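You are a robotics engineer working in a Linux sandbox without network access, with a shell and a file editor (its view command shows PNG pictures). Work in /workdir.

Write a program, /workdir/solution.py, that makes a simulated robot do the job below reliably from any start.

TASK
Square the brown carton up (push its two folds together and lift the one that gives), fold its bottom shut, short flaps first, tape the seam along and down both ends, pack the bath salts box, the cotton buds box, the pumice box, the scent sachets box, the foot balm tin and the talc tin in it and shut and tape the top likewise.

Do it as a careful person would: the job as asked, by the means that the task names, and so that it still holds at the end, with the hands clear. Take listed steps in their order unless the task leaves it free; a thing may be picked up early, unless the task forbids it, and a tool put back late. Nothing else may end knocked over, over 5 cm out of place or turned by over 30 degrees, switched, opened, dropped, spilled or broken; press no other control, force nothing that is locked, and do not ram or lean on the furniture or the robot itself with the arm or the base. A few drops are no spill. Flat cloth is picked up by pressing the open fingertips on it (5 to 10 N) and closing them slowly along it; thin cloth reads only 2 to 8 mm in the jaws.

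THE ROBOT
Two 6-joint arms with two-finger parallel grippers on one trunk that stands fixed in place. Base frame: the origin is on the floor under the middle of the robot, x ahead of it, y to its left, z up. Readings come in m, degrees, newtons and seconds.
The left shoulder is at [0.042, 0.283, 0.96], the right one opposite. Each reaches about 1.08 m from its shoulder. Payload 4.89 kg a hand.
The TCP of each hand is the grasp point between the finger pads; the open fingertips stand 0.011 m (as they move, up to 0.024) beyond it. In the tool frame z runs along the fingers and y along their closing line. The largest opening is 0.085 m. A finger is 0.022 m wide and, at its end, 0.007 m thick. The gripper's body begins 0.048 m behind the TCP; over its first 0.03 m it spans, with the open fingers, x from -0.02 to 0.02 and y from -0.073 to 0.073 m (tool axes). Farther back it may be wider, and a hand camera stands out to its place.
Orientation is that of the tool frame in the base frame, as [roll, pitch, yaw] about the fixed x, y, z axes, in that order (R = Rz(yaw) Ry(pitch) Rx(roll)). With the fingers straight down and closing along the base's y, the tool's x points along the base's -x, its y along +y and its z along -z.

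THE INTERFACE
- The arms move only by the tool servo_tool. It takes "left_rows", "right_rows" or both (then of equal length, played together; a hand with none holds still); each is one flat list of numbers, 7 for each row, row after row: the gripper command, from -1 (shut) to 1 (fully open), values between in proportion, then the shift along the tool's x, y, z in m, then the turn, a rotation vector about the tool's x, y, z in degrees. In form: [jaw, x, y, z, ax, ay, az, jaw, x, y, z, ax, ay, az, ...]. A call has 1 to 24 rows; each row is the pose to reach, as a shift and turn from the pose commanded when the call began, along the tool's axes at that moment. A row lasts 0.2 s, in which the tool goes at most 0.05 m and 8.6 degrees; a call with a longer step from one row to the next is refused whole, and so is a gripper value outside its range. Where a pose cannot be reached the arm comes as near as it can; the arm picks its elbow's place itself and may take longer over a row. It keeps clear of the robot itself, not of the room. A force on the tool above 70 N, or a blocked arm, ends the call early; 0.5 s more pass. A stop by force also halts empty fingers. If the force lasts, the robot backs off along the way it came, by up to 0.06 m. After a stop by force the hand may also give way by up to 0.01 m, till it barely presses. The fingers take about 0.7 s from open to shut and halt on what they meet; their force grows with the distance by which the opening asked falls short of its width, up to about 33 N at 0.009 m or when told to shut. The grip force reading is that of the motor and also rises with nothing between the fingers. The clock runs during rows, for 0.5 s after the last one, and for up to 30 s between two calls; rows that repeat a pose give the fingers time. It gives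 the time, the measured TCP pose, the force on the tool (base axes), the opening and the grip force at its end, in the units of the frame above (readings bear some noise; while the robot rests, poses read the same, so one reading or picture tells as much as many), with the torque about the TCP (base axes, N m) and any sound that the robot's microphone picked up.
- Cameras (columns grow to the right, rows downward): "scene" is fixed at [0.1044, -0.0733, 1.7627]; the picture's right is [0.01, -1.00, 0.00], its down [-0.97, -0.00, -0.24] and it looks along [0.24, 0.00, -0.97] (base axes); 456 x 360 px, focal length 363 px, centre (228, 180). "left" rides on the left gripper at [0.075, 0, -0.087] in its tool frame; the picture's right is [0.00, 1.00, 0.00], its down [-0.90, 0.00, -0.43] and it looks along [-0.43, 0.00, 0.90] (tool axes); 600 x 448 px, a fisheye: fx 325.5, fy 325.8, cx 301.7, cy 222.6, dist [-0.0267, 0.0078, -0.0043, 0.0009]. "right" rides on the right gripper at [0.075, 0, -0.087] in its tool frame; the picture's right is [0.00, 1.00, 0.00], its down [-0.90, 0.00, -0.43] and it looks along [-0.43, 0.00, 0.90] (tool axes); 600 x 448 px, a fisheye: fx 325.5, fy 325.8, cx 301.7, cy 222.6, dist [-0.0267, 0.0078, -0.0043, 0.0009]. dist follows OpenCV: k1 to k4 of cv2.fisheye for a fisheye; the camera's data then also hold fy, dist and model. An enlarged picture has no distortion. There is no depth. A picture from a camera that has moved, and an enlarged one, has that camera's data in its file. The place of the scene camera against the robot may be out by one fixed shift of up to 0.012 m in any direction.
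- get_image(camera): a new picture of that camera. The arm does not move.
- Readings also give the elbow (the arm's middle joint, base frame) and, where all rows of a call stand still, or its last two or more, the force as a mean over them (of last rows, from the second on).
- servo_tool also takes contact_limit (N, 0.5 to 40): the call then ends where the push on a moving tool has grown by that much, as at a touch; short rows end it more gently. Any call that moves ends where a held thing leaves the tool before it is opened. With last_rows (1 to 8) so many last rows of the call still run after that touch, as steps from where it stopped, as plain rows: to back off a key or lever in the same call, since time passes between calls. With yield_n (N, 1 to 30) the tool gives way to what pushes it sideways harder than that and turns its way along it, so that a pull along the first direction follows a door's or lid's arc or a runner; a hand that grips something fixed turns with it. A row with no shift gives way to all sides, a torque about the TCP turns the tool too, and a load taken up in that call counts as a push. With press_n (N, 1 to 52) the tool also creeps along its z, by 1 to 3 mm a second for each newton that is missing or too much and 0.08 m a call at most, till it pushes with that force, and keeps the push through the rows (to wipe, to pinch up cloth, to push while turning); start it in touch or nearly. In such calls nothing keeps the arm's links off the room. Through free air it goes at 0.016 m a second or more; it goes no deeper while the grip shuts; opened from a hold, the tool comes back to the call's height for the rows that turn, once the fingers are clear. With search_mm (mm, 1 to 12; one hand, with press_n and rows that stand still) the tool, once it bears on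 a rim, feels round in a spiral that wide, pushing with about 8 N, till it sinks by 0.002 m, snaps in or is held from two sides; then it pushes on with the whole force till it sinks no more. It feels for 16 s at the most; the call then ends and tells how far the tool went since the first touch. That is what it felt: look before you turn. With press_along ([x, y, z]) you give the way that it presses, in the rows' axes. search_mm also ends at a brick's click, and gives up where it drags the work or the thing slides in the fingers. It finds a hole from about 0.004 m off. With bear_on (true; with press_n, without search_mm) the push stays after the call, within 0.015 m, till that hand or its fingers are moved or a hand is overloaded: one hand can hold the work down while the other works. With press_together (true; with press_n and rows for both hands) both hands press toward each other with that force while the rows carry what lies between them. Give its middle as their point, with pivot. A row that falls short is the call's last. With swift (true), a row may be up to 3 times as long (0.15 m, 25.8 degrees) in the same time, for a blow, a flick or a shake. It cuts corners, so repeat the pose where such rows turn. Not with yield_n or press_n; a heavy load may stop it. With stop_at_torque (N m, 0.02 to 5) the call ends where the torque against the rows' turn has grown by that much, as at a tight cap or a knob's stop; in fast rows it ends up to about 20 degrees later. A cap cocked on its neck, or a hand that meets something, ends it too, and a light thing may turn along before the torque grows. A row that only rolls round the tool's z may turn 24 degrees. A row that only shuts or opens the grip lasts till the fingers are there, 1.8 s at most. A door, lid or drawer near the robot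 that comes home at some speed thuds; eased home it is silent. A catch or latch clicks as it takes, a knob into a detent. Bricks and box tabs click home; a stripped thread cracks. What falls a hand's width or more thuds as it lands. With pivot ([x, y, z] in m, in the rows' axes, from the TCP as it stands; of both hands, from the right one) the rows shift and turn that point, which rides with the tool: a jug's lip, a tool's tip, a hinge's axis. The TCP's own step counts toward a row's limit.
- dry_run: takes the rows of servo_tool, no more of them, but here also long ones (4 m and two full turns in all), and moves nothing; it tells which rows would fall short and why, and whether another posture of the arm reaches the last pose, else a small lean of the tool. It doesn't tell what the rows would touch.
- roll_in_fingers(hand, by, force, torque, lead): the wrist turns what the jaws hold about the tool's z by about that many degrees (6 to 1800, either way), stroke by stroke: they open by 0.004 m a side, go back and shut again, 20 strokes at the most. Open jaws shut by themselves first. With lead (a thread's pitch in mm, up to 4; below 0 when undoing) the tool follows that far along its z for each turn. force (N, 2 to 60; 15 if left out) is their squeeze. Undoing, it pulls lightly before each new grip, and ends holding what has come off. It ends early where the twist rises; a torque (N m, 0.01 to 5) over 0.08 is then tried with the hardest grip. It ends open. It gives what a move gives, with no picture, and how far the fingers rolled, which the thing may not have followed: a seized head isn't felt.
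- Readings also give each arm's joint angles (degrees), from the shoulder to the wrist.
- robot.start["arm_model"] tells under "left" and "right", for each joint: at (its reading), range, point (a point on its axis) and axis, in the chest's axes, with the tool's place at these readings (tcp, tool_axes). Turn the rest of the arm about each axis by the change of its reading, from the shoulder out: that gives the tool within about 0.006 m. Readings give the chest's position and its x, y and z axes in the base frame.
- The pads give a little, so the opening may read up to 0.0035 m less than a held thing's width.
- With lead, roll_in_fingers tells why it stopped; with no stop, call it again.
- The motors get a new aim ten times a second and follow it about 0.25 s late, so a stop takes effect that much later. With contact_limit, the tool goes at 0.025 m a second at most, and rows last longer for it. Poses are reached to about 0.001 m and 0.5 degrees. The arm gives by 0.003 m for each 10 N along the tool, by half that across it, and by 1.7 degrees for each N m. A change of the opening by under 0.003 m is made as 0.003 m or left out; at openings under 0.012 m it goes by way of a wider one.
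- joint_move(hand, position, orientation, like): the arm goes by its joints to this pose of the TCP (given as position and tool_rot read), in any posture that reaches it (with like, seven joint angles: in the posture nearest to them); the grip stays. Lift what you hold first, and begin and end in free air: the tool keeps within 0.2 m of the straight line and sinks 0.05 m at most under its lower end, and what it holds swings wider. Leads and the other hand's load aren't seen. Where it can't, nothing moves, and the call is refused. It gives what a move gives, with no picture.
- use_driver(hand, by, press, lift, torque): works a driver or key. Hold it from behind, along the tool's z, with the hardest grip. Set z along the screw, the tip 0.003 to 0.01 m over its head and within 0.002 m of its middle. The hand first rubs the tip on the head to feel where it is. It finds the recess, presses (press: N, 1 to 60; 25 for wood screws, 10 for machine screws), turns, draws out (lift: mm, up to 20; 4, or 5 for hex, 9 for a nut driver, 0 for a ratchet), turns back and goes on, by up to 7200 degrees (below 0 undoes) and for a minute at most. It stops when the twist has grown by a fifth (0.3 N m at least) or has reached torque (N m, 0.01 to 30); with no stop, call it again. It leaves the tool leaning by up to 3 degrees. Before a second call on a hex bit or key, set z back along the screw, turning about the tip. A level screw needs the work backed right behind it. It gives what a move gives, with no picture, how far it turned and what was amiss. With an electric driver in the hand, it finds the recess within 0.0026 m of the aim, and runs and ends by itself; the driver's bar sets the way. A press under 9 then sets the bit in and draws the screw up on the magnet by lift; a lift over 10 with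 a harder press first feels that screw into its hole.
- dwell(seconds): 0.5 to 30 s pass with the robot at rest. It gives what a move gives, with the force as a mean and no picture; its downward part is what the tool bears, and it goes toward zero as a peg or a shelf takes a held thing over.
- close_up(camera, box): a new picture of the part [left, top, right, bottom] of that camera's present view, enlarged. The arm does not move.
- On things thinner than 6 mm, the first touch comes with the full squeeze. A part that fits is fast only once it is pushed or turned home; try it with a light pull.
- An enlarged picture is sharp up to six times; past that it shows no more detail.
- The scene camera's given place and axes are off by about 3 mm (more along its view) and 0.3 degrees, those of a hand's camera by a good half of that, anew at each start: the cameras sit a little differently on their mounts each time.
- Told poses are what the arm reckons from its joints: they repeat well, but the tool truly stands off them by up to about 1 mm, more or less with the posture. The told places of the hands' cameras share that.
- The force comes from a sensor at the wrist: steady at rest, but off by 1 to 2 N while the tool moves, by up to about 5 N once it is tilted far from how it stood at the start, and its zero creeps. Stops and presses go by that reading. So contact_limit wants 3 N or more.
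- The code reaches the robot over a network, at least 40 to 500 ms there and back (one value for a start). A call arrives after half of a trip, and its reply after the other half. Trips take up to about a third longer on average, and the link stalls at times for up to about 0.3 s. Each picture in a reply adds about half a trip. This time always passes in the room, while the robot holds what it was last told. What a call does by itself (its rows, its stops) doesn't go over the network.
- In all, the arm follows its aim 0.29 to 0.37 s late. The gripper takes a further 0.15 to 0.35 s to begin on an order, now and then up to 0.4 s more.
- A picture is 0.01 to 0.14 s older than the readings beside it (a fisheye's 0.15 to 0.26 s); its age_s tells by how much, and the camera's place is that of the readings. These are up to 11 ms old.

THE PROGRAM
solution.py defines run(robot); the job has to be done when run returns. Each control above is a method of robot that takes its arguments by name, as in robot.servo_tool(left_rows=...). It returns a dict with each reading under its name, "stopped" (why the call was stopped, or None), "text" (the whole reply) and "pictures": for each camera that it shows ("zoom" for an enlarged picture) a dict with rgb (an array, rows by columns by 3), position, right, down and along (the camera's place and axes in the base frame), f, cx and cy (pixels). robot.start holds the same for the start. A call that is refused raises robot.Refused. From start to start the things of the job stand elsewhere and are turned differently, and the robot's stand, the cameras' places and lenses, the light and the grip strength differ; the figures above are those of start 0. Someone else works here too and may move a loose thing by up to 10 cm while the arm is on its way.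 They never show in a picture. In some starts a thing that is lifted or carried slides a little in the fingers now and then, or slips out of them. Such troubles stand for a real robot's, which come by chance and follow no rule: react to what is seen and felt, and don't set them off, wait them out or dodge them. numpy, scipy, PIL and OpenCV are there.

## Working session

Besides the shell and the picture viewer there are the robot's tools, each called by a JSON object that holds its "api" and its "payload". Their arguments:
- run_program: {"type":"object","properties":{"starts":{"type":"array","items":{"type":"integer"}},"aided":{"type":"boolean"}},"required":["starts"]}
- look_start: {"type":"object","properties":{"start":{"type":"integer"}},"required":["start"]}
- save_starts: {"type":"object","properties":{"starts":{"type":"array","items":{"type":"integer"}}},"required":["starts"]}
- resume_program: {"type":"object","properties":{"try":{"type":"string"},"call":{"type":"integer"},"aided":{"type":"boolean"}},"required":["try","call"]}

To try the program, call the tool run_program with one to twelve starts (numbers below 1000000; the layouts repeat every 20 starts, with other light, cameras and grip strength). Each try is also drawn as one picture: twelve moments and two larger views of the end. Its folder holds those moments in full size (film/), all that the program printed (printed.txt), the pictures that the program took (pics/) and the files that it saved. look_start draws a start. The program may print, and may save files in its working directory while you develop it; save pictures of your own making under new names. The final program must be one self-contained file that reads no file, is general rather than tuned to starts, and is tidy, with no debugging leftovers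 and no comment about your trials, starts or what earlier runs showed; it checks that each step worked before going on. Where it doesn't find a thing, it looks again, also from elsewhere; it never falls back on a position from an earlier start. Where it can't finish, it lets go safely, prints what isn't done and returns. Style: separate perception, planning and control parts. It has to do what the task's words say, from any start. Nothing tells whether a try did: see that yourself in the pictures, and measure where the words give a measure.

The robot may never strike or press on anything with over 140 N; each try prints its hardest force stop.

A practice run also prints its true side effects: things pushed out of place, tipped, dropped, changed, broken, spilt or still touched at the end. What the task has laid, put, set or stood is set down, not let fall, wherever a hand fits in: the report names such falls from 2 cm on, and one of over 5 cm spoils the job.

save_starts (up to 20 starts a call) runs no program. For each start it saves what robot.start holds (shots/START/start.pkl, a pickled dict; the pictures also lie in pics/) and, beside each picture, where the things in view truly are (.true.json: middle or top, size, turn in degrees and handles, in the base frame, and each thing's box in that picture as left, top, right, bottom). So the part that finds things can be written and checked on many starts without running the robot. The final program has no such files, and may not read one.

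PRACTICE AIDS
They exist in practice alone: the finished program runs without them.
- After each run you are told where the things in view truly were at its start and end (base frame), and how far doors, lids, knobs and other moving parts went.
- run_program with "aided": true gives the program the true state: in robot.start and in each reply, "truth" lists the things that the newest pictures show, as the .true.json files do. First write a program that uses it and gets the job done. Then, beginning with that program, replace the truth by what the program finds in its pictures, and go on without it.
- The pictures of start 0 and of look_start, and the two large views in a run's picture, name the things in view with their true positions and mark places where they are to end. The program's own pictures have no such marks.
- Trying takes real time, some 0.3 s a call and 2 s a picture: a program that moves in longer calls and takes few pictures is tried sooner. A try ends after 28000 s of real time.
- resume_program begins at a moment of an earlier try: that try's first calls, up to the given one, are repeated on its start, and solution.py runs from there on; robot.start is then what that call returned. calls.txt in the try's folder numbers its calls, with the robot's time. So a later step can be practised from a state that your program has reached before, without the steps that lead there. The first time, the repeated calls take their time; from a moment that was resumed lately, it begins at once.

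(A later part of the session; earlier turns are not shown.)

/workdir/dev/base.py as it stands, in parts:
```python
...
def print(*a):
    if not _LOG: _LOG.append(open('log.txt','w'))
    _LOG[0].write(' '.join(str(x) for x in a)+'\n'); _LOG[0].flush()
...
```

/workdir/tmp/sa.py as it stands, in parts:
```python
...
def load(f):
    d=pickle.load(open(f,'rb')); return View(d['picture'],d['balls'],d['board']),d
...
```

```bash
cd /workdir && cat src/s4_arm.py; cat fk.sh; cat build.py
```

```text
# ======================================================================================
# Planning: the arms and what they must keep clear of
# ======================================================================================

SIDE = {"left": 1.0, "right": -1.0}
SHOULDER = {hand: np.array([0.06, 0.42 * side, 0.96]) for hand, side in SIDE.items()}
UPPER_ARM, FOREARM, WRIST_OFFSET, WRIST, HAND_LENGTH = 0.425, 0.3922, 0.1337, 0.100, 0.242
JOINT_LOW = np.array([-165.0, -90, 12, -62, -147, -172])        # swung farther, the hand may meet its own wrist
JOINT_HIGH = np.array([165.0, 108, 160, 269, 147, 172])
PARKED = np.array([-30.0, -15, 80, 65, 90, -30])       # high up, beside the work
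LEAST_SWING = 10        # nearer to zero the wrist locks
MOST_OPEN = 0.085
LINK_MARGIN = 0.008     # the robot halts by itself before its links meet
TRUNK = [Box(pose((-0.12, 0, 0.4)), np.array([0.3, 0.7, 0.405])),       # deck
         Box(pose((-0.063, 0, 1.3)), np.array([0.035, 0.035, 0.5])),    # mast
         Box(pose((0, 0, 1.8)), np.array([0.2, 0.2, 0.1]))]             # scene camera


def finger_length(opening):
    """How far the fingertips stand beyond the TCP."""
    return np.interp(opening, [0, 0.0425, 0.051, 0.06, 0.073, MOST_OPEN], [0.0235, 0.0215, 0.0206, 0.0187, 0.0155, 0.011])


def forward(hand, joints):
    """Tool poses for rows of six joint angles, the links as (start, end, radius, balls), and a box round the upper arm."""
    side = SIDE[hand]
    pan, lift, elbow, pitch, swing, roll = np.moveaxis(joints, -1, 0)[..., None]
    out, across = X * cos(pan) - side * Y * sin(pan), Y * cos(pan) + side * X * sin(pan)
    upper, fore, wrist = (out * sin(a) + Z * cos(a) for a in (lift, lift + elbow, lift + elbow - pitch + 90))
    inward = -side * across
    shoulder = SHOULDER[hand] + 0 * out
    knee = shoulder + UPPER_ARM * upper
    wrist1 = knee + FOREARM * fore
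    wrist2 = wrist1 + WRIST_OFFSET * inward
    wrist3 = wrist2 + WRIST * wrist
    z = inward * cos(swing) + np.cross(across, wrist) * sin(swing)
    x = side * np.cross(z, wrist) * sin(roll) - wrist * cos(roll)
    links = (
        (shoulder, shoulder + 0.158 * inward, 0.06, 5),
        (shoulder + 0.138 * inward, shoulder + 0.138 * inward + 0.4 * upper, 0.05, 12),
        (knee + 0.027 * inward, knee + 0.147 * inward, 0.055, 4),
        (knee + 0.007 * inward + 0.01 * fore, wrist1 + 0.007 * inward, 0.039, 14),
        (wrist1 - 0.013 * inward, wrist1 + 0.127 * inward, 0.041, 6),
        (wrist2 - 0.01 * wrist, wrist2 + 0.11 * wrist, 0.041, 5),
        (wrist3 - 0.02 * z, wrist3 + 0.06 * z, 0.041, 4),
    )
    hull = pose((shoulder + knee) / 2 + 0.144 * inward, np.stack([upper, inward, np.cross(upper, inward)], -1))
    return pose(wrist3 + HAND_LENGTH * z, np.stack([x, np.cross(z, x), z], -1)), links, Box(hull, np.array([0.245, 0.086, 0.072]))


def inverse(hand, tools, bend=1):
    """Joint angles for tool poses, with the elbow up and the wrist bent either way; NaN if out of reach."""
    side, x, z = SIDE[hand], tools[..., :3, 0], tools[..., :3, 2]

    def dot(a, b):
        return (a * b).sum(-1)

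    centre = tools[..., :3, 3] - HAND_LENGTH * z - SHOULDER[hand]
    with np.errstate(invalid="ignore", divide="ignore"):
        heading = np.arctan2(centre[..., 1], centre[..., 0])
        heading = heading + side * np.arcsin(WRIST_OFFSET / np.linalg.norm(centre[..., :2], axis=-1))
        out = X * np.cos(heading)[..., None] + Y * np.sin(heading)[..., None]
        across = np.cross(Z, out)
        wrist = np.expand_dims(bend, -1) * unit(np.cross(z, across))
        reach, rise = dot(centre - WRIST * wrist, out), (centre - WRIST * wrist)[..., 2]
        elbow = np.arccos((reach ** 2 + rise ** 2 - UPPER_ARM ** 2 - FOREARM ** 2) / (2 * UPPER_ARM * FOREARM))
        lift = np.arctan2(reach, rise) - np.arctan2(FOREARM * np.sin(elbow), UPPER_ARM + FOREARM * np.cos(elbow))
        pitch = lift + elbow + np.pi / 2 - np.arctan2(dot(wrist, out), wrist[..., 2])
        swing = bend * np.arccos(-side * dot(across, z))
        roll = np.arctan2(side * dot(np.cross(z, wrist), x), -dot(wrist, x))
        joints = np.degrees(np.stack([-side * heading, lift, elbow, pitch, swing, roll], -1))
        joints[..., 3] = (joints[..., 3] + 76.5) % 360 - 76.5
    return joints


def joint_room(joints):
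    """What is left before a joint meets its limit; a degree counts as two millimetres."""
    return 0.002 * np.nan_to_num(np.minimum(joints - JOINT_LOW, JOINT_HIGH - joints).min(-1), nan=-90)


@lru_cache(maxsize=None)
def hand_balls(opening):
    """Balls (x, y, z, radius in tool axes) that cover a hand; the last twelve are its fingers."""
    half, tip = opening / 2, finger_length(opening)
    knuckle = np.array([np.interp(opening, [0, 0.05], [0.054, 0.061]),
                        np.interp(opening, [0, 0.05, MOST_OPEN], [-0.066, -0.079, -0.089])])
    link = np.linspace(knuckle, (half + 0.023, tip - 0.051), 3)
    balls = [(0, 0, -0.16, 0.039), (0, 0, -0.125, 0.039), (0.08, 0, -0.1, 0.021), (0.052, 0, -0.117, 0.01),
             (-0.04, 0, -0.095, 0.018), (-0.04, 0, -0.112, 0.018), (0, 0.02, -0.078, 0.021), (0, -0.02, -0.078, 0.021)]
    balls += [(x, side * y, z, 0.008) for x in (-0.008, 0.008) for side in (1, -1) for y, z in link]
    balls += [(x, side * (half + y), tip - back, r) for x in (-0.005, 0.005) for side in (1, -1)
              for y, back, r in ((0.0065, 0.034, 0.007), (0.0065, 0.019, 0.007), (0.004, 0.005, 0.005))]
    return np.array(balls)


def carried(frames, balls):
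    points = apply(frames, balls[..., :3])
    return np.concatenate([points, np.broadcast_to(balls[..., 3:], points.shape[:-1] + (1,))], -1)


def box_gap(balls, boxes):
    """Least gap between a set of balls and some boxes, for each row of balls."""
    gap = np.full(balls.shape[:-2], np.inf)
    for box in boxes:
        over = np.abs(apply(np.linalg.inv(box.frame), balls[..., :3])) - box.half
        distance = np.linalg.norm(np.maximum(over, 0), axis=-1) + np.minimum(over.max(-1), 0)
        gap = np.minimum(gap, (distance - balls[..., 3]).min(-1, initial=np.inf))
    return gap


def ball_gap(first, second):
    """Least gap between two sets of balls, for each row of them."""
    first, second = np.float32(first), np.float32(second)
    a, b = first[..., :3], second[..., :3]
    square = (a * a).sum(-1)[..., None] + (b * b).sum(-1)[..., None, :] - 2 * a @ np.swapaxes(b, -1, -2)
    return (np.sqrt(np.maximum(square, 0)) - first[..., 3:] - second[..., None, :, 3]).min((-1, -2))


class Arm:
    """One arm in a number of postures, as balls. A load is given as balls in the tool's axes."""

    def __init__(self, hand, joints, openings, load=None):
        tools, links, self.hull = forward(hand, np.nan_to_num(joints))
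        self.joints, self.tools = joints, tools
        self.links = np.concatenate([
            np.insert(np.moveaxis(np.linspace(start, end, count), 0, -2), 3, radius + LINK_MARGIN, -1)
            for start, end, radius, count in links], -2)
        self.end = carried(tools, np.array([hand_balls(round(opening, 3)) for opening in np.ravel(openings).tolist()]))
        self.body = np.concatenate([self.links, self.end[:, :-12]], -2)
        if load is not None:
            self.end = np.concatenate([self.end, carried(tools, load)], -2)
        self.balls = np.concatenate([self.links, self.end], -2)
        self.wide = carried(tools, hand_balls(MOST_OPEN))

    def gap(self, other):
        """The robot itself takes its fingers for open and its upper arms for boxes."""
        gaps = [ball_gap(self.balls, other.balls)]
        for one, two in ((self, other), (other, self)):
            gaps += [ball_gap(one.wide, two.links), box_gap(one.links[:, 17:], [two.hull]), box_gap(one.wide, [two.hull]) - LINK_MARGIN]
        return np.minimum.reduce(gaps)

    def own_room(self):
        """Clearance from its joints' limits, from itself and from the trunk."""
        return np.minimum.reduce([
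            joint_room(self.joints),
            ball_gap(self.end, self.links[:, :35]) + LINK_MARGIN,
            ball_gap(self.links[:, 35:], self.links[:, :13]),
            box_gap(self.balls[:, 17:], TRUNK)])


def level_room(balls):
    """Clearance from the level of the board."""
    return (balls[..., 2] - balls[..., 3]).min(-1) - BOARD_Z


def behind(board, frames):
    """The space behind the work, where the leaflet leans. It is left alone, but for where a good stands in it."""
    places = [y for frame in frames for x, y in [(np.linalg.inv(board) @ frame)[:2, 3]] if x > BOARD_HALF[0] and y < 0]
    ends = np.array([max(places, default=-0.52) + 0.06, 0.2])
    middle, half = board @ pose(ends.mean() * Y), np.ptp(ends) / 2
    return [Box(middle @ pose((0.2425, 0, 0.1245)) @ turned(Y, 27) @ pose(0.04 * X), np.array([0.04, half, 0.149])),
            Box(middle @ pose((0.38, 0, 0.122)), np.array([0.07, half, 0.135]))]


#!/bin/bash
export OMP_NUM_THREADS=1 OPENBLAS_NUM_THREADS=1
timeout 570 python3 tmp/fake.py $1 > tmp/f1.txt 2>&1 &  timeout 570 python3 tmp/fake.py $2 > tmp/f2.txt 2>&1; wait
cat tmp/f1.txt tmp/f2.txt | grep -v "room 2[0-9]\|room 1[0-9]\|^  File\|^    [a-z~^]\| drag \[" | cut -c1-170 | head -${3:-100}
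#!/usr/bin/env python3
"""build.py final | build.py [from=RUN:STEP,RUN:STEP] [last=N] [halt=0/1] [extra=file]"""
import sys,glob,base64,pickle,py_compile
src=''.join(open(f).read() for f in sorted(glob.glob('src/s[1-8]_*.py')))
if sys.argv[1:]!=['final']:
    a=dict(x.split('=') for x in sys.argv[1:]); states=[(0,0,None)]
    for f in a['from'].split(',') if 'from' in a else []:
        run,first=f.split(':'); d,=glob.glob('runs/%03d_*'%int(run)) if '_' not in run else ['runs/'+run]
        raw=open(f'{d}/state{first}.pkl','rb').read(); call=pickle.loads(raw)[-1]
        t=[float(l.split()[1]) for l in open(d+'/calls.txt') if l.split()[0]==str(call)][0]
        states.append((t,int(first),base64.b64encode(raw).decode())); print('resume',d,'call',call)
    src+='\nLAST, HALT, STATES = %s, %s, %r\n'%(a.get('last',99),a.get('halt',0),states)+open('dev/wrap.py').read()
    if 'extra' in a: src+=open(a['extra']).read()
open('solution.py','w').write(src); py_compile.compile('solution.py')
```

```bash
cd /workdir && ls shots | head -30; ls shots/3 shots/3/pics; python3 - <<'E'
import json,glob
for s in (3,):
    for f in sorted(glob.glob(f'shots/{s}/pics/*.true.json')):
        d=json.load(open(f)); print(f); 
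        print(json.dumps(d)[:2500])
E
ls runs/055_start63 | head -20; ls runs/055_start63/film
```

```text
0
1
10
11
12
13
14
15
16
17
18
19
2
3
4
5
6
7
8
9
shots/3:
pics
start.pkl

shots/3/pics:
000_left.json
000_left.png
000_left.true.json
000_right.json
000_right.png
000_right.true.json
000_scene.json
000_scene.png
000_scene.true.json
shots/3/pics/000_left.true.json
{"time_s": 0.0, "things": [{"name": "brown carton", "centre": [0.434, 0.177, 0.75], "size": [0.22, 0.101, 0.004], "yaw": 78.0, "tilt": 0, "foot_top_z": [0.748, 0.751]}, {"name": "bath salts box", "centre": [0.449, -0.197, 0.766], "size": [0.078, 0.05, 0.036], "yaw": 78.0, "tilt": 0, "foot_top_z": [0.748, 0.784], "box": [-40, 20, 12, 91]}, {"name": "brown carton inside", "top": [0.478, 0.168, 0.826], "size": [0.208, 0.138], "yaw": 78.0}, {"name": "cotton buds box", "centre": [0.56, -0.063, 0.764], "size": [0.072, 0.046, 0.032], "yaw": -90.0, "tilt": 0, "foot_top_z": [0.748, 0.78], "box": [-1, 81, 62, 136]}, {"name": "pumice box", "centre": [0.364, -0.115, 0.762], "size": [0.07, 0.044, 0.028], "yaw": 131.0, "tilt": 0, "foot_top_z": [0.748, 0.776], "box": [-23, -62, 53, 36]}, {"name": "scent sachets box", "centre": [0.447, -0.004, 0.763], "size": [0.064, 0.048, 0.03], "yaw": 41.0, "tilt": 0, "foot_top_z": [0.748, 0.778], "box": [13, -35, 103, 66]}, {"name": "foot balm tin", "centre": [0.356, -0.213, 0.763], "size": [0.05, 0.05, 0.03], "yaw": 165.0, "tilt": 0, "foot_top_z": [0.748, 0.778]}, {"name": "talc tin", "centre": [0.34, -0.031, 0.767], "size": [0.044, 0.044, 0.038], "yaw": -25.0, "tilt": 0, "foot_top_z": [0.748, 0.786], "box": [3, -89, 90, -4]}, {"name": "brown carton back bottom flap", "centre": [0.552, 0.305, 0.759], "handles": [[0.589, 0.334, 0.759]], "moves": "turns", "axis": [0.21, 0.98, 0.0], "pivot":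 [0.515, 0.313, 0.759], "now": 0.0, "shut_open": [90.0, 0.0], "box": [196, 14, 426, 127]}, {"name": "brown carton back wall", "centre": [0.465, 0.324, 0.759], "moves": "turns", "axis": [0.98, -0.21, 0.0], "pivot": [0.489, 0.431, 0.757], "now": 178.0, "shut_open": [90.0, 0.0], "box": [204, -69, 460, 66]}, {"name": "brown carton front bottom flap", "centre": [0.521, 0.158, 0.75], "handles": [[0.543, 0.117, 0.75]], "moves": "turns", "axis": [-0.21, -0.98, 0.0], "pivot": [0.484, 0.166, 0.75], "now": 0.0, "shut_open": [90.0, 0.0], "box": [85, 14, 214, 100]}, {"name": "brown carton left bottom flap", "centre": [0.51, 0.125, 0.756], "handles": [[0.544, 0.142, 0.757]], "moves": "turns", "axis": [0.21, 0.98, 0.03], "pivot": [0.472, 0.133, 0.756], "now": 0.0, "shut_open": [90.0, 0.0], "box": [76, -15, 214, 99]}, {"name": "packing board", "centre": [0.455, 0.195, 0.744], "size": [0.86, 0.34, 0.008], "yaw": -90.0, "tilt": 0, "foot_top_z": [0.74, 0.748], "box": [-55, -76, 629, 175]}, {"name": "carton leaflet", "centre": [0.751, -0.001, 0.873], "size": [0.42, 0.19
shots/3/pics/000_right.true.json
{"time_s": 0.0, "things": [{"name": "brown carton", "centre": [0.434, 0.177, 0.75], "size": [0.22, 0.101, 0.004], "yaw": 78.0, "tilt": 0, "foot_top_z": [0.748, 0.751], "box": [519, -30, 614, 101]}, {"name": "bath salts box", "centre": [0.449, -0.197, 0.766], "size": [0.078, 0.05, 0.036], "yaw": 78.0, "tilt": 0, "foot_top_z": [0.748, 0.784], "box": [318, -38, 422, 37]}, {"name": "brown carton inside", "top": [0.478, 0.168, 0.826], "size": [0.208, 0.138], "yaw": 78.0}, {"name": "cotton buds box", "centre": [0.56, -0.063, 0.764], "size": [0.072, 0.046, 0.032], "yaw": -90.0, "tilt": 0, "foot_top_z": [0.748, 0.78], "box": [439, 88, 518, 141]}, {"name": "pumice box", "centre": [0.364, -0.115, 0.762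], "size": [0.07, 0.044, 0.028], "yaw": 131.0, "tilt": 0, "foot_top_z": [0.748, 0.776], "box": [384, -99, 493, -9]}, {"name": "scent sachets box", "centre": [0.447, -0.004, 0.763], "size": [0.064, 0.048, 0.03], "yaw": 41.0, "tilt": 0, "foot_top_z": [0.748, 0.778], "box": [478, -19, 560, 75]}, {"name": "foot balm tin", "centre": [0.356, -0.213, 0.763], "size": [0.05, 0.05, 0.03], "yaw": 165.0, "tilt": 0, "foot_top_z": [0.748, 0.778], "box": [319, -102, 380, -51]}, {"name": "talc tin", "centre": [0.34, -0.031, 0.767], "size": [0.044, 0.044, 0.038], "yaw": -25.0, "tilt": 0, "foot_top_z": [0.748, 0.786], "box": [460, -91, 542, -18]}, {"name": "brown carton back bottom flap", "centre": [0.552, 0.305, 0.759], "handles": [[0.589, 0.334, 0.759]], "moves": "turns", "axis": [0.21, 0.98, 0.0], "pivot": [0.515, 0.313, 0.759], "now": 0.0, "shut_open": [90.0, 0.0], "box": [592, 90, 659, 185]}, {"name": "brown carton back wall", "centre": [0.465, 0.324, 0.759], "moves": "turns", "axis": [0.98, -0.21, 0.0], "pivot": [0.489, 0.431, 0.757], "now": 178.0, "shut_open": [90.0, 0.0], "box": [588, 21, 654, 140]}, {"name": "brown carton front bottom flap", "centre": [0.521, 0.158, 0.75], "handles": [[0.543, 0.117, 0.75]], "moves": "turns", "axis": [-0.21, -0.98, 0.0], "pivot": [0.484, 0.166, 0.75], "now": 0.0, "shut_open": [90.0, 0.0], "box": [526, 45, 622, 158]}, {"name": "brown carton left bottom flap", "centre": [0.51, 0.125, 0.756], "handles": [[0.544, 0.142, 0.757]], "moves": "turns", "axis": [0.21, 0.98, 0.03], "pivot": [0.472, 0.133, 0.756], "now": 0.0, "shut_open": [90.0, 0.0], "box": [528, 41, 623, 147]}, {"name": "packing board", "centre": [0.455, 0.195, 0.744], "size": [0.86, 0.34, 0.008], "yaw": -90.0, "tilt": 0, "foot_top_z": [0.74, 0.748], "box": [314, -118, 660, 190]}, {"name":
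shots/3/pics/000_scene.true.json
{"time_s": 0.0, "things": [{"name": "brown carton", "centre": [0.434, 0.177, 0.75], "size": [0.22, 0.101, 0.004], "yaw": 78.0, "tilt": 0, "foot_top_z": [0.748, 0.751]}, {"name": "bath salts box", "centre": [0.449, -0.197, 0.766], "size": [0.078, 0.05, 0.036], "yaw": 78.0, "tilt": 0, "foot_top_z": [0.748, 0.784], "box": [280, 230, 314, 266]}, {"name": "brown carton inside", "top": [0.478, 0.168, 0.826], "size": [0.208, 0.138], "yaw": 78.0}, {"name": "cotton buds box", "centre": [0.56, -0.063, 0.764], "size": [0.072, 0.046, 0.032], "yaw": -90.0, "tilt": 0, "foot_top_z": [0.748, 0.78], "box": [271, 171, 302, 202]}, {"name": "pumice box", "centre": [0.364, -0.115, 0.762], "size": [0.07, 0.044, 0.028], "yaw": 131.0, "tilt": 0, "foot_top_z": [0.748, 0.776], "box": [239, 240, 266, 259]}, {"name": "scent sachets box", "centre": [0.447, -0.004, 0.763], "size": [0.064, 0.048, 0.03], "yaw": 41.0, "tilt": 0, "foot_top_z": [0.748, 0.778], "box": [235, 187, 253, 213]}, {"name": "foot balm tin", "centre": [0.356, -0.213, 0.763], "size": [0.05, 0.05, 0.03], "yaw": 165.0, "tilt": 0, "foot_top_z": [0.748, 0.778], "box": [268, 268, 288, 288]}, {"name": "talc tin", "centre": [0.34, -0.031, 0.767], "size": [0.044, 0.044, 0.038], "yaw": -25.0, "tilt": 0, "foot_top_z": [0.748, 0.786], "box": [216, 224, 232, 242]}, {"name": "brown carton back bottom flap", "centre": [0.552, 0.305, 0.759], "handles": [[0.589, 0.334, 0.759]], "moves": "turns", "axis": [0.21, 0.98, 0.0], "pivot": [0.515, 0.313, 0.759], "now": 0.0, "shut_open": [90.0, 0.0], "box": [167, 78, 224, 142]}, {"name": "brown carton back wall", "centre": [0.465, 0.324, 0.759], "moves": "turns", "axis": [0.98, -0.21, 0.0], "pivot": [0.489, 0.431, 0.757], "now": 178.0, "shut_open": [90.0, 0.0], "box": [138, 89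, 204, 160]}, {"name": "brown carton front bottom flap", "centre": [0.521, 0.158, 0.75], "handles": [[0.543, 0.117, 0.75]], "moves": "turns", "axis": [-0.21, -0.98, 0.0], "pivot": [0.484, 0.166, 0.75], "now": 0.0, "shut_open": [90.0, 0.0], "box": [204, 130, 252, 182]}, {"name": "brown carton left bottom flap", "centre": [0.51, 0.125, 0.756], "handles": [[0.544, 0.142, 0.757]], "moves": "turns", "axis": [0.21, 0.98, 0.03], "pivot": [0.472, 0.133, 0.756], "now": 0.0, "shut_open": [90.0, 0.0], "box": [203, 131, 251, 183]}, {"name": "packing board", "centre": [0.455, 0.195, 0.744], "size": [0.86, 0.34, 0.008], "yaw": -90.0, "tilt": 0, "foot_top_z": [0.74, 0.748], "box": [64, 38, 346, 304]}, {"name": "carton leaflet", "centre"
calls.txt
film
film.png
log.txt
pics
printed.txt
solution.py
state1.pkl
state10.pkl
state11.pkl
state12.pkl
state13.pkl
state14.pkl
state15.pkl
state16.pkl
state17.pkl
state18.pkl
state2.pkl
state3.pkl
state4.pkl
00_0s.png
01_56s.png
02_92s.png
03_163s.png
04_254s.png
05_396s.png
06_552s.png
07_682s.png
08_769s.png
09_882s.png
10_974s.png
11_1171s.png
```

```bash
cd /workdir && cat src/s7_rig.py; cat tmp/fake.py | head -120
```

```text
# ======================================================================================
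# Control: the robot
# ======================================================================================

ROW_SHIFT, ROW_TURN, ROWS_A_CALL = 0.04, 8.0, 24


class Rig:
    """The robot's controls in terms of keys, with its latest readings."""

    def __init__(self, robot):
        self.robot, self.reading = robot, robot.start
        self.loads, self.on_edge = dict.fromkeys(HANDS), False
        self.aim = {hand: Key(self.tool(hand), self.opening(hand)) for hand in HANDS}

    def tool(self, hand):
        return pose(self.reading[hand + "_position"], Rotation.from_euler("xyz", self.reading[hand + "_tool_rot"], degrees=True).as_matrix())

    def joints(self, hand):
        return np.delete(self.reading[hand + "_joint angles"], 2)

    def force(self, hand):
        return np.array(self.reading[hand + "_ft_force"])

    def opening(self, hand):
        return min(self.reading[hand + "_opening"], MOST_OPEN)

    def holds(self, hand):
        return self.reading[hand + "_grasp_force"] > 6 and self.opening(hand) > 0.012

    def arm(self, hand):
        return Arm(hand, self.joints(hand)[None], self.opening(hand), self.loads[hand])

    def free_share(self, hand, shift):
        """How much of a shift a hand can make before its arm comes too near to the other."""
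        shares = np.linspace(0, 1, 11)
        tools = np.array([pose(share * shift) for share in shares]) @ self.tool(hand)
        joints = inverse(hand, tools, np.sign(self.joints(hand)[4]))
        gaps = Arm(hand, joints, self.opening(hand), self.loads[hand]).gap(self.arm(OTHER[hand]))
        return shares[np.argmin(np.append(gaps >= min(gaps[0], 0) - 0.002, False)) - 1]

    def settle(self, *hands):
        """Take the poses as read for the commanded ones."""
        for hand in hands:
            self.aim[hand] = Key(self.tool(hand), self.aim[hand].opening)

    def send(self, rows, **limits):
        """One call. Gives why it ended early, if so."""
        numbers = {hand + "_rows": [float(value) for row in rows for value in (
            2 * row[hand].opening / MOST_OPEN - 1, *np.concatenate(difference(self.aim[hand].tool, row[hand].tool)))] for hand in rows[0]}
        self.reading = self.robot.servo_tool(**numbers, **limits)
        self.aim.update(rows[-1])
        stop = self.reading["stopped"] or ("out of reach" if "hand out of reach" in self.reading["text"] else None)
        if stop:
            self.settle(*HANDS)
        return stop

    def paced(self, rows, step, rest):
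        """Fill in rows so that none is longer than step, and add some at rest."""
        state = {hand: self.aim[hand] for hand in HANDS if any(hand in row for row in rows)}
        filled = []
        for row in rows:
            row = {**state, **row}
            count = max(max(np.divide(apart(state[hand].tool, row[hand].tool), (step, ROW_TURN))) for hand in row)
            filled += [{hand: Key(blend(state[hand].tool, row[hand].tool, share), row[hand].opening) for hand in row}
                       for share in np.linspace(0, 1, int(count) + 2)[1:]]
            state = row
        return filled + [state] * rest

    def play(self, rows, step=ROW_SHIFT, rest=0, touch=None):
        """Go through rows. With touch, end where the hands meet that force, and tell if they did."""
        limits = {"contact_limit": touch} if touch else {}
        waiting = self.paced(rows, step, rest)
        while waiting:
            sent, waiting = waiting[:ROWS_A_CALL], waiting[ROWS_A_CALL:]
            stop = self.send(sent, **limits)
            if not stop:
                continue
            lost = re.search(r"row (\d+) \((\w+) hand\): the held thing left", stop)
            if lost and self.loads[lost[2]] is None:        # a hand that only pressed on something left it
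                waiting = self.paced(sent[int(lost[1]) - 1:] + waiting, step, 0)
            elif touch and "changed" in stop:
                return True
            else:
                raise (OutOfReach if "out of reach" in self.reading["text"] else Setback)(stop)
        return False

    def grip(self, hand, opening):
        self.play([{hand: moved(self.aim[hand], opening=opening)}], rest=3)

    def bear(self, hand, force):
        """Press down with a hand and leave it pressing; force is as the wrist reads it."""
        along = (self.aim[hand].tool[:3, :3].T @ -Z).tolist()
        self.send([{hand: self.aim[hand]}] * 12, press_n=float(force), press_along=along, bear_on=True)
        self.settle(hand)

    def back_off(self, hand, shift):
        """Take a hand out of touch; empty fingers open a little as they go."""
        self.settle(hand)
        opening = min(self.aim[hand].opening + 0.005 * (self.loads[hand] is None), MOST_OPEN)
        self.play([{hand: moved(self.aim[hand], opening=opening)}] * 2 + [{hand: moved(self.aim[hand], shift, opening)}], step=0.02, rest=2)
        self.settle(hand)

    def travel(self, goals, boxes, openings=None, board=None):
        """Go through free air to joint angles; a hand that holds something keeps its grip."""
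        openings = {hand: key.opening if self.loads[hand] is not None else (openings or {}).get(hand, key.opening)
                    for hand, key in self.aim.items()}
        widths = {hand: max(openings[hand], self.opening(hand)) for hand in HANDS}
        for _ in range(5):
            start = np.array([self.joints(hand) for hand in HANDS])
            goal = np.array([goals.get(hand, self.joints(hand)) for hand in HANDS])
            path = Router(start, goal, widths, self.loads, self.on_edge, boxes, board).route()
            if self.follow(path, {hand: openings[hand] for hand in goals}):
                return self.settle(*goals)
        raise Setback("the arms do not follow their route")

    def follow(self, path, openings):
        """Run along a path of postures; tell whether the joints kept to it."""
        tools = {hand: forward(hand, path[:, HANDS.index(hand)])[0] for hand in openings}
        marks = [0]
        for index in range(1, len(path)):
            beyond = min(index + 1, len(path) - 1)
            lengths = [np.divide(apart(way[marks[-1]], way[beyond]), (ROW_SHIFT, ROW_TURN)).max() for way in tools.values()]
            if index == beyond or max(lengths + [span(path[marks[-1]], path[beyond]).max() / 0.08]) > 1:
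                marks.append(index)
        # A wrist may miss its way through the straight posture, so a call ends soon after that.
        crossed = 3 + np.flatnonzero(np.diff(np.sign(path[marks, :, 4]), axis=0).any(-1))
        for part in (leg[first:first + ROWS_A_CALL - 4] for leg in np.split(marks[1:], crossed)
                     for first in range(0, len(leg), ROWS_A_CALL - 4)):
            rows = [{hand: Key(tools[hand][index], openings[hand]) for hand in tools} for index in part]
            try:
                self.play(rows, step=1.2 * ROW_SHIFT, rest=2 * (part[-1] == marks[-1]))
            except OutOfReach:
                return False
            if span(path[part[-1]], [self.joints(hand) for hand in HANDS]).max() > 0.09:
                return False
        return True

    def picture(self, camera):
        return self.robot.get_image(camera=camera)["pictures"][camera]

    def view(self, camera, board):
        return View(self.picture(camera), np.concatenate([self.arm(hand).balls[0] for hand in HANDS]), board)


class Roller:
    """Guides the roller of the held gun by feel. Places are given as along, height and slope in a stroke's frame."""

    def __init__(self, rig, frame, in_hand):
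        self.rig, self.frame, self.in_hand = rig, frame, in_hand
        self.offset = 0 * Z     # how far the faces lie from where they were thought to be
        self.free = None        # what the wrist reads just off the face

    def go(self, places, push=0 * Z, rest=0, touch=15):
        rows = within(self.frame @ pose(self.offset), [rolling(self.in_hand, *place, push) for place in places])
        if self.rig.play(rows, 0.01, rest, touch):
            raise Setback("the roller catches")
        if self.rig.opening("left") > HANDLE_WIDTH + 0.003:
            raise Setback("the gun turns in the fingers")

    def land(self, place, push):
        """Come up to a face, not quite in touch."""
        self.offset = self.offset - 0.006 * unit(push)
        self.go([place], rest=3)
        self.free, self.offset = self.rig.force("left"), self.offset + 0.003 * unit(push)

    def press(self, places, push):
        """Roll along a face, setting the push right at each place."""
        way, force = unit(push), np.linalg.norm(push)
        for place in places:
            for _ in range(8):
                self.go([place], push, rest=3)
                missing = force - (self.free - self.rig.force("left")) @ self.frame[:3, :3] @ way
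                pried = self.rig.opening("left") > HANDLE_WIDTH + 0.0007
                if -2 < missing < 1.2 + pried:
                    break
                self.offset = self.offset + way * np.clip(missing * way @ gun_give(place[2]) @ way, -0.003, 0.003)
            else:
                raise Setback("the roller does not meet the carton")


"""Kinematics-only dry run of the job's planning with perfect perception."""
exec(open('tmp/pt.py').read())
import sys,traceback
BF=json.load(open('tmp/bf.json'))
def layout(k):
    T=L[str(k)]; B=np.array(BF[str(k)]['board']); fr={FLAT:np.array(BF[str(k)]['flat'])}
    if k in (6,10): B=placed(0.672,0.099,BOARD_Z,-45)
    fr[GUN]=placed(*T['red tape gun']['centre'],T['red tape gun']['yaw']) if 'red tape gun' in T else B@placed(0.002,0.327,0.029,-2)
    for n in GOODS: fr[n]=placed(*T[n]['centre'][:2],T[n]['foot_top_z'][0],T[n]['yaw'])
    return B,fr
class Fake:
    class Refused(Exception): pass
    def __init__(s,k):
        s.start=pickle.load(open(f'shots/{k}/start.pkl','rb')); s.t=0; s.calls=0
        s.q={h:np.delete(s.start[h+'_joint angles'],2) for h in HANDS}; s.T={h:pose(s.start[h+'_position'],Rotation.from_euler('xyz',s.start[h+'_tool_rot'],degrees=True).as_matrix()) for h in HANDS}; s.o=dict.fromkeys(HANDS,0.085); s.worst=1
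    def servo_tool(s,**kw):
        rows={h:np.reshape(kw[h+'_rows'],(-1,7)) for h in HANDS if h+'_rows' in kw}; s.calls+=1
        for h,R in rows.items():
            assert len(R)<=24; T0=s.T[h]
            for r in R:
                T=T0@pose(r[1:4],Rotation.from_rotvec(r[4:],degrees=True).as_matrix()); d,a=apart(s.T[h],T); assert d<0.05 and a<8.6,(d,a); assert -1<=r[0]<=1
                c=[inverse(h,T,b) for b in(1,-1)]; q=min(c,key=lambda q:np.nan_to_num(np.abs(q-s.q[h]).max(),nan=999))
                if not np.abs(q-s.q[h]).max()<40: print('   JUMP',h,s.q[h],q)
                if np.isfinite(q).all(): s.q[h]=q
                s.T[h]=T; s.o[h]=(r[0]+1)*0.0425
        s.t+=0.2*len(R)+0.8
        r=dict(stopped=None,text='')
        for h in HANDS:
            r.update({h+'_position':s.T[h][:3,3],h+'_tool_rot':Rotation.from_matrix(s.T[h][:3,:3]).as_euler('xyz',degrees=True),h+'_joint angles':np.insert(s.q[h],2,0),h+'_opening':max(s.o[h],HANDLE_WIDTH if h=='left' else 0),h+'_ft_force':[0,0,0]})
        return r
def dry(k,verbose=True,body=None):
    B,fr=layout(k); fake=Fake(k); job=Job(fake); sc=job.scene; rig=job.rig; T0=time.time()
    def say(*a):
        if verbose: print('  %5.0f %4.0f'%(fake.t,time.time()-T0),*a,flush=True)
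    rig.view=lambda *a:None
    def survey():
        rig.play([{hand: moved(key, max(0.0, 1.12 - key.tool[2, 3]) * Z) for hand, key in rig.aim.items()}]); rig.travel(dict.fromkeys(HANDS,PARKED),sc.boxes()); sc.board=B; sc.frames[FLAT]=fr[FLAT]
        ends,used={hand: apply(B,[0.27*SIDE[hand]*Y])[0] for hand in HANDS},[]; sc.look(ends,0.42,used); sc.look(ends,0.42,used); sc.frames.update(fr); sc.places=dict(fr)
    sc.survey=survey
    sc.locate=lambda n:sc.look(dict.fromkeys(HANDS if n==FLAT else ['left' if n==GUN else 'right'],sc.frames[n][:3,3]),0.4,[])
    sc.confirm=lambda *a:True; sc.confirm_carton=sc.near=lambda *a:None
    def lc(): sc.look(dict.fromkeys(HANDS,sc.carton.frame()[:3,3]),0.42,[]); sc.doubts=[]; return []
    sc.locate_carton=lc; sc.view=lambda c:None
    job.squeeze=lambda f:15; rig.picture=lambda c:None; globals()['View']=lambda *a:None; globals()['Gauge']=lambda *a:type('G',(),{'slide':lambda s,v:pose()})(); rig.holds=lambda h:True; globals()['tape_seen']=lambda *a:[1]
    Roller.press=lambda s,places,push:s.go(places,push)
    play=rig.play
    def fplay(rows,step=ROW_SHIFT,rest=0,touch=None):
        play(rows,step,rest,touch); return touch==4
    rig.play=fplay
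    rig.force=lambda h,c=[0]:np.zeros(3)
    carry=job.carry
    def fcarry(end,style):
        f=np.linalg.inv(B)@end.frame(); say('carry roll',end.roll,'to %.0f %.0f %.0f'%(f[0,3]*1e3,f[1,3]*1e3,yaw_of(f)),np.int32(list(style.values())).tolist(),'room %.0f'%(1e3*clearance([pose()],[carry_option(sc.carton,end,style)],sc.boxes(CARTON))[0,0])); carry(end,style)
    job.carry=fcarry
    drag=job.drag
    def fdrag(n,s): say('drag',s); drag(n,s)
    job.drag=fdrag
    po=job.pick_option
    def fpo(frame,options,*without,own=None):
        o,r=choose(frame,options,sc.boxes(*without),own); say(sys._getframe(1).f_code.co_name,'room %.0f'%(r*1e3),options.index(o) if len(options)==1 else [i for i,x in enumerate(options) if x is o],o.bends); return po(frame,options,*without,own=own)
    job.pick_option=fpo
    global plan_packing
    pp=plan_packing
    def fpp(name,*a):
        r=pp(name,*a); sys._getframe(2).f_code.co_name=='take_good' and say('pack',name,list(r[0].bends),'room %.0f'%(r[2]*1e3),'lean %.0f'%np.degrees(np.arcsin(-r[0].style.tool[0,2]))); return r
    plan_packing=fpp
    gc=job.get_clear
    def fgc(): say('SETBACK',traceback.format_exc().splitlines()[-1],[f.name for f in traceback.extract_tb(sys.exc_info()[2])][1:]); gc()
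    job.get_clear=fgc
    if body: r=body(job); plan_packing=pp; return r
    job.run(); plan_packing=pp
    print(k,'sim %.0f s, %d calls, cpu %.0f s; gun lean %.0f'%(fake.t,fake.calls,time.time()-T0,np.degrees(np.arccos(abs(job.gun_grip[2,2])))),flush=True)
if __name__=='__main__':
    for k in sys.argv[1:]: print('start',k); dry(int(k))
```

```bash
cd /workdir && python3 - <<'E'
from PIL import Image
import numpy as np
ims=[Image.open(f'shots/{k}/pics/000_scene.png').convert('RGB') for k in range(20)]
W,H=ims[0].size
M=Image.new('RGB',(W*5,H*4))
for i,im in enumerate(ims): M.paste(im,((i%5)*W,(i//5)*H))
M.save('tmp/m3.png'); print(M.size)
E
python3 - <<'E'
import json,glob
for s in range(20):
    names={}
    for f in sorted(glob.glob(f'/workdir/shots/{s}/pics/*.true.json')):
        for t in json.load(open(f))['things']:
            if 'brown' in t['name'] or t['name'].endswith(('box','tin')): continue
            names[t['name']]=(t.get('centre'),t.get('size'),t.get('yaw'))
    print(s,{k:v[0] for k,v in names.items() if 'gun' not in k and 'leaflet' not in k})
E
```

```text
(2280, 1440)
0 {'packing board': [0.405, 0.095, 0.744]}
1 {'packing board': [0.455, 0.195, 0.744]}
2 {'packing board': [0.672, 0.099, 0.744]}
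3 {'packing board': [0.455, 0.195, 0.744]}
4 {}
5 {}
6 {'packing board': [0.663, 0.101, 0.744]}
7 {}
8 {'packing board': [0.455, 0.195, 0.744]}
9 {}
10 {}
11 {}
12 {}
13 {}
14 {'packing board': [0.672, 0.099, 0.744]}
15 {'packing board': [0.455, 0.045, 0.744]}
16 {'packing board': [0.555, 0.195, 0.744]}
17 {'packing board': [0.442, 0.087, 0.744]}
18 {'packing board': [0.444, 0.04, 0.744]}
19 {'packing board': [0.405, 0.095, 0.744]}
```

View /workdir/tmp/m3.png

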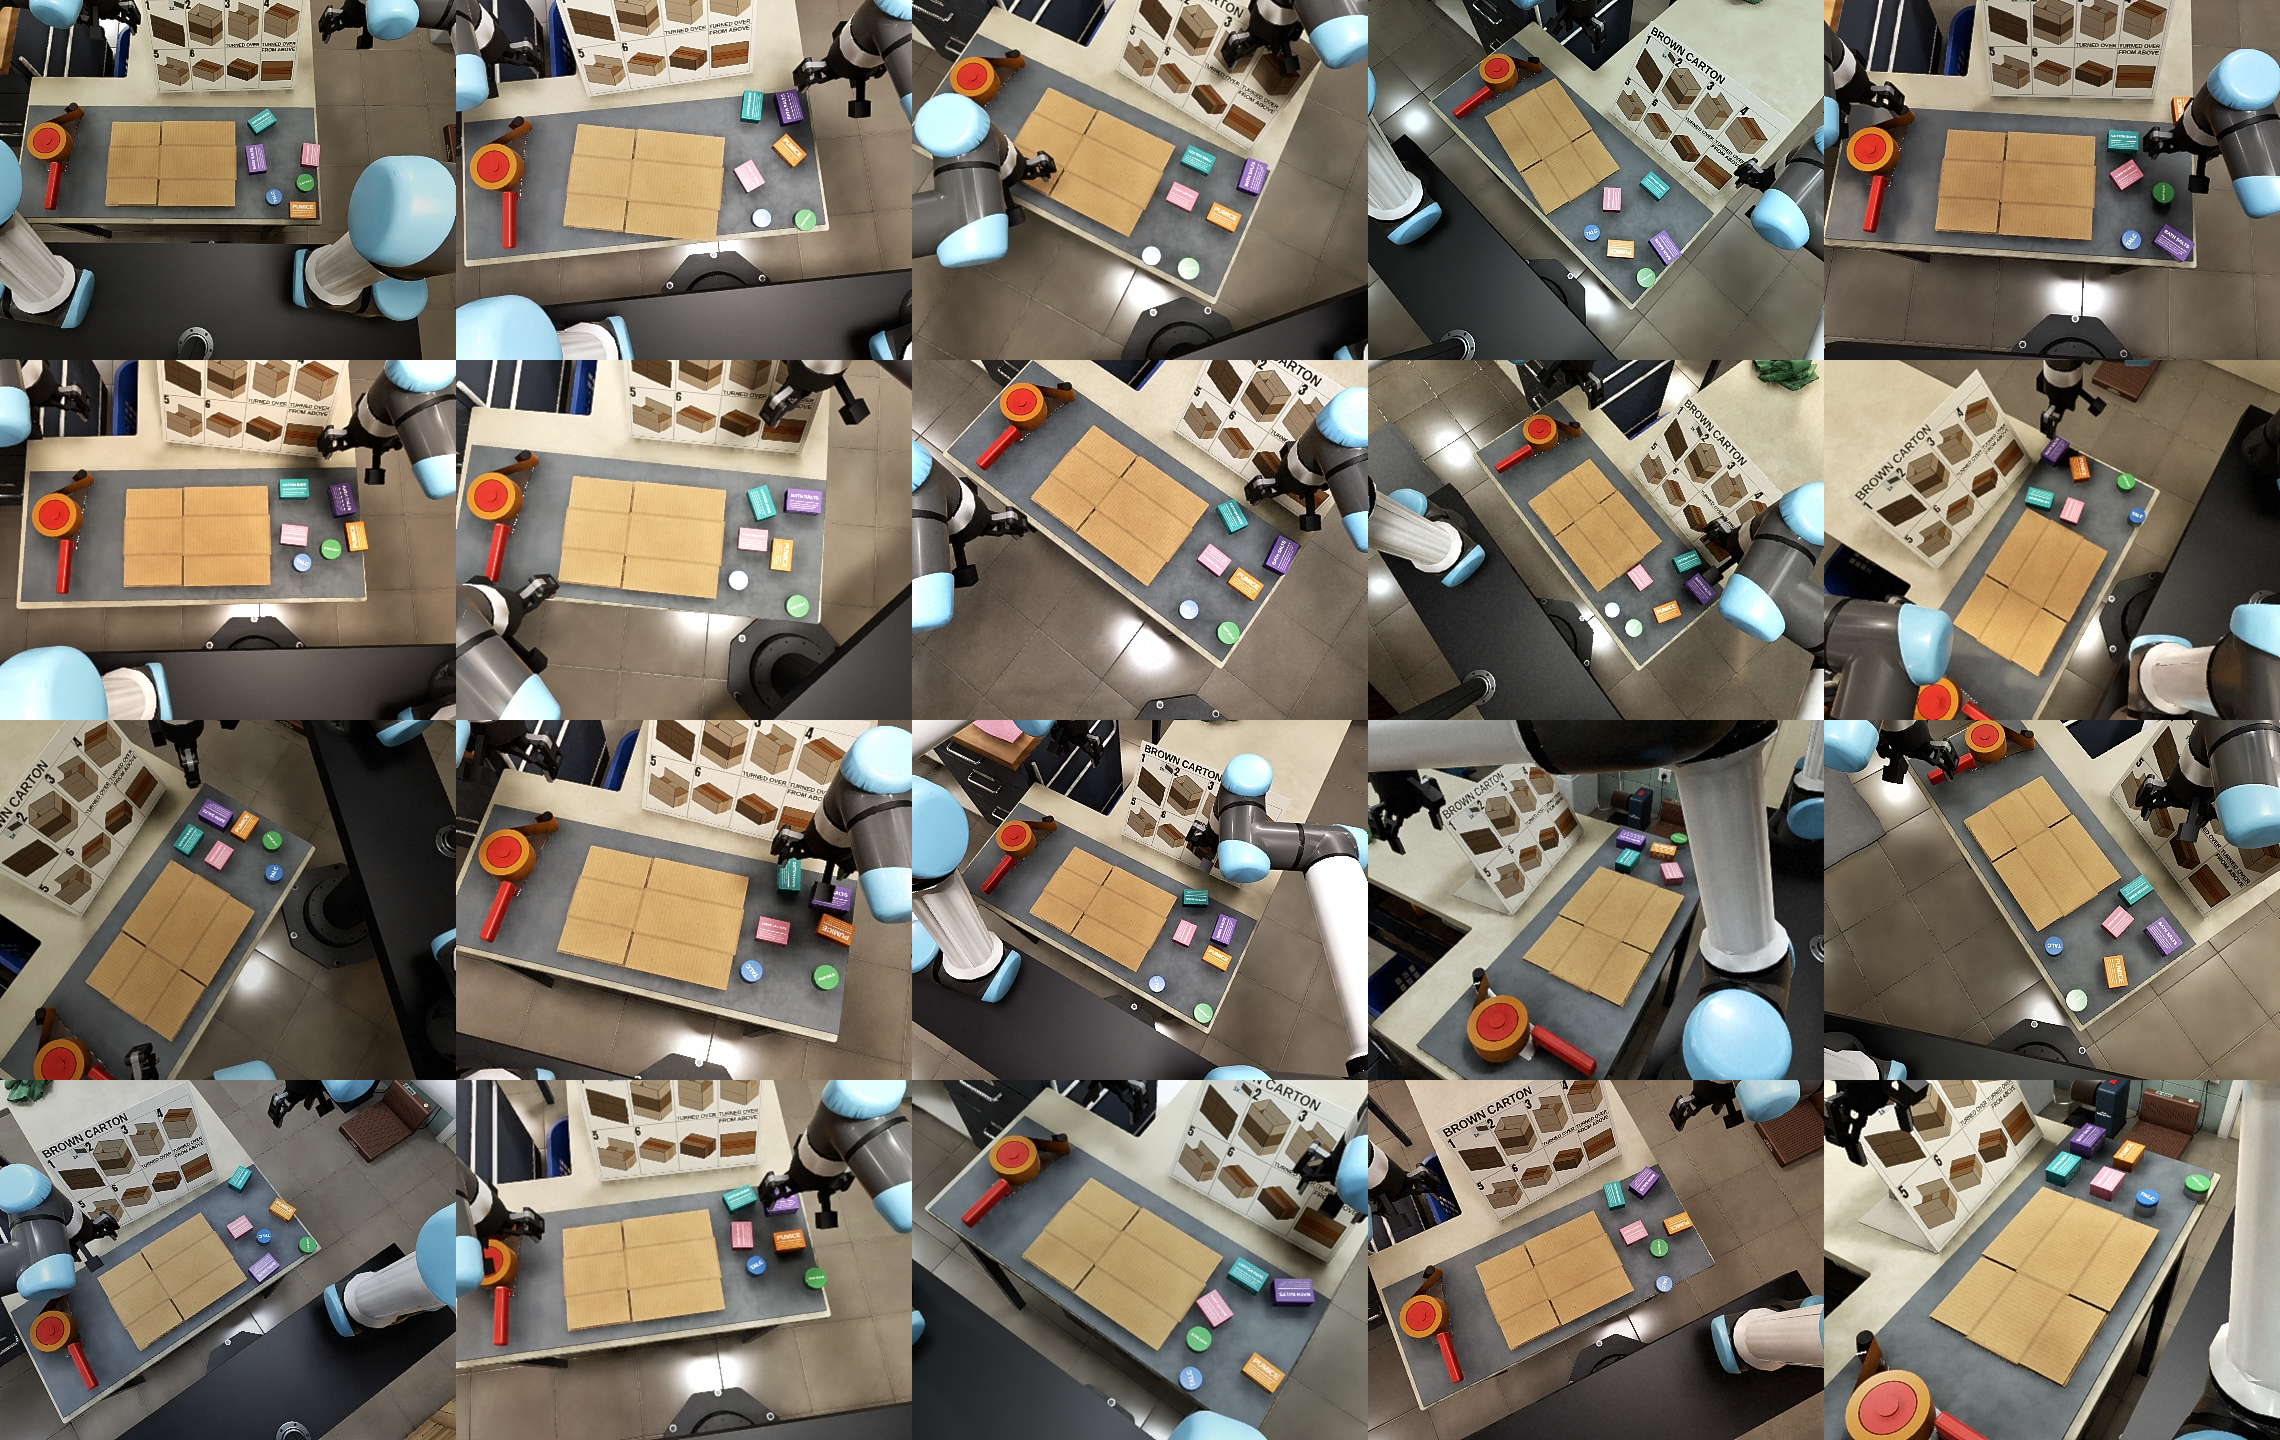

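```bash
cd /workdir && cat tmp/g3.py; grep -n "blocked\|SETBACK" runs/055_start63/log.txt | cut -c1-260; ls runs/055_start63/*.pkl | tr '\n' ' ' | sed 's#runs/055_start63/##g'
```

```text
import sys,pickle,numpy as np,cv2
fs=sys.argv[1:]
ims=[]
for f in fs:
    d=pickle.load(open('runs/'+f+'.pkl','rb')); im=np.ascontiguousarray(d['picture']['rgb'][:,:,::-1])
    cv2.putText(im,f,(5,15),0,0.5,(0,255,255),1); ims.append(im)
while len(ims)%3: ims.append(0*ims[0])
cv2.imwrite('tmp/m2.png',np.vstack([np.hstack(ims[i:i+3]) for i in range(0,len(ims),3)]))
125:149 384 SETBACK <run_path>.Setback: stopped in row 16 (left hand): the held thing left the tool; the commanded pose is now the measured one ['tape', 'empty_hands', '<lambda>', 'put_gun_down', 'approach', 'travel', 'follow', 'follow', 'play', 'play']
141:166 420   MSG stopped in row 2 (left hand): the arm was blocked; the commanded pose is now the measured one
143:166 420 SETBACK <run_path>.Setback: stopped in row 2 (left hand): the arm was blocked; the commanded pose is now the measured one ['set_right', 'take_gun', 'play', 'play']
state1.pkl state10.pkl state11.pkl state12.pkl state13.pkl state14.pkl state15.pkl state16.pkl state17.pkl state18.pkl state2.pkl state3.pkl state4.pkl state5.pkl state6.pkl state7.pkl state8.pkl state9.pkl v0003.pkl v0005.pkl v0006.pkl v0008.pkl v0009.pkl v0011.pkl v0012.pkl v0022.pkl v0023.pkl v0028.pkl v0035.pkl v0036.pkl v0041.pkl v0042.pkl v0043.pkl v0053.pkl v0054.pkl v0058.pkl v0059.pkl v0060.pkl v0065.pkl v0066.pkl v0068.pkl v0069.pkl v0070.pkl v0081.pkl v0082.pkl v0084.pkl v0086.pkl v0088.pkl v0091.pkl v0094.pkl v0096.pkl v0098.pkl v0102.pkl v0107.pkl v0108.pkl v0109.pkl v0110.pkl v0137.pkl v0146.pkl v0152.pkl v0153.pkl v0155.pkl v0156.pkl v0158.pkl v0159.pkl v0161.pkl v0163.pkl v0165.pkl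 v0170.pkl v0171.pkl v0173.pkl v0175.pkl v0177.pkl v0178.pkl v0180.pkl v0181.pkl v0183.pkl v0185.pkl v0188.pkl v0192.pkl v0195.pkl v0203.pkl v0205.pkl v0208.pkl v0209.pkl v0211.pkl v0212.pkl v0214.pkl v0216.pkl v0218.pkl v0220.pkl v0223.pkl v0224.pkl v0225.pkl v0234.pkl v0235.pkl v0238.pkl v0239.pkl v0240.pkl v0248.pkl v0249.pkl v0251.pkl v0253.pkl v0257.pkl v0264.pkl v0265.pkl v0266.pkl v0276.pkl v0282.pkl v0283.pkl v0284.pkl v0294.pkl v0301.pkl v0302.pkl v0303.pkl v0314.pkl v0320.pkl v0321.pkl v0322.pkl v0332.pkl v0339.pkl v0340.pkl v0341.pkl v0351.pkl v0357.pkl v0358.pkl v0359.pkl v0371.pkl v0372.pkl v0373.pkl v0378.pkl v0379.pkl v0381.pkl v0382.pkl v0383.pkl v0394.pkl v0395.pkl v0398.pkl v0400.pkl v0404.pkl v0405.pkl v0406.pkl v0416.pkl v0417.pkl v0420.pkl v0424.pkl v0429.pkl v0430.pkl v0431.pkl v0432.pkl v0462.pkl v0472.pkl v0482.pkl v0483.pkl v0485.pkl v0486.pkl v0488.pkl v0489.pkl v0491.pkl v0493.pkl 
```

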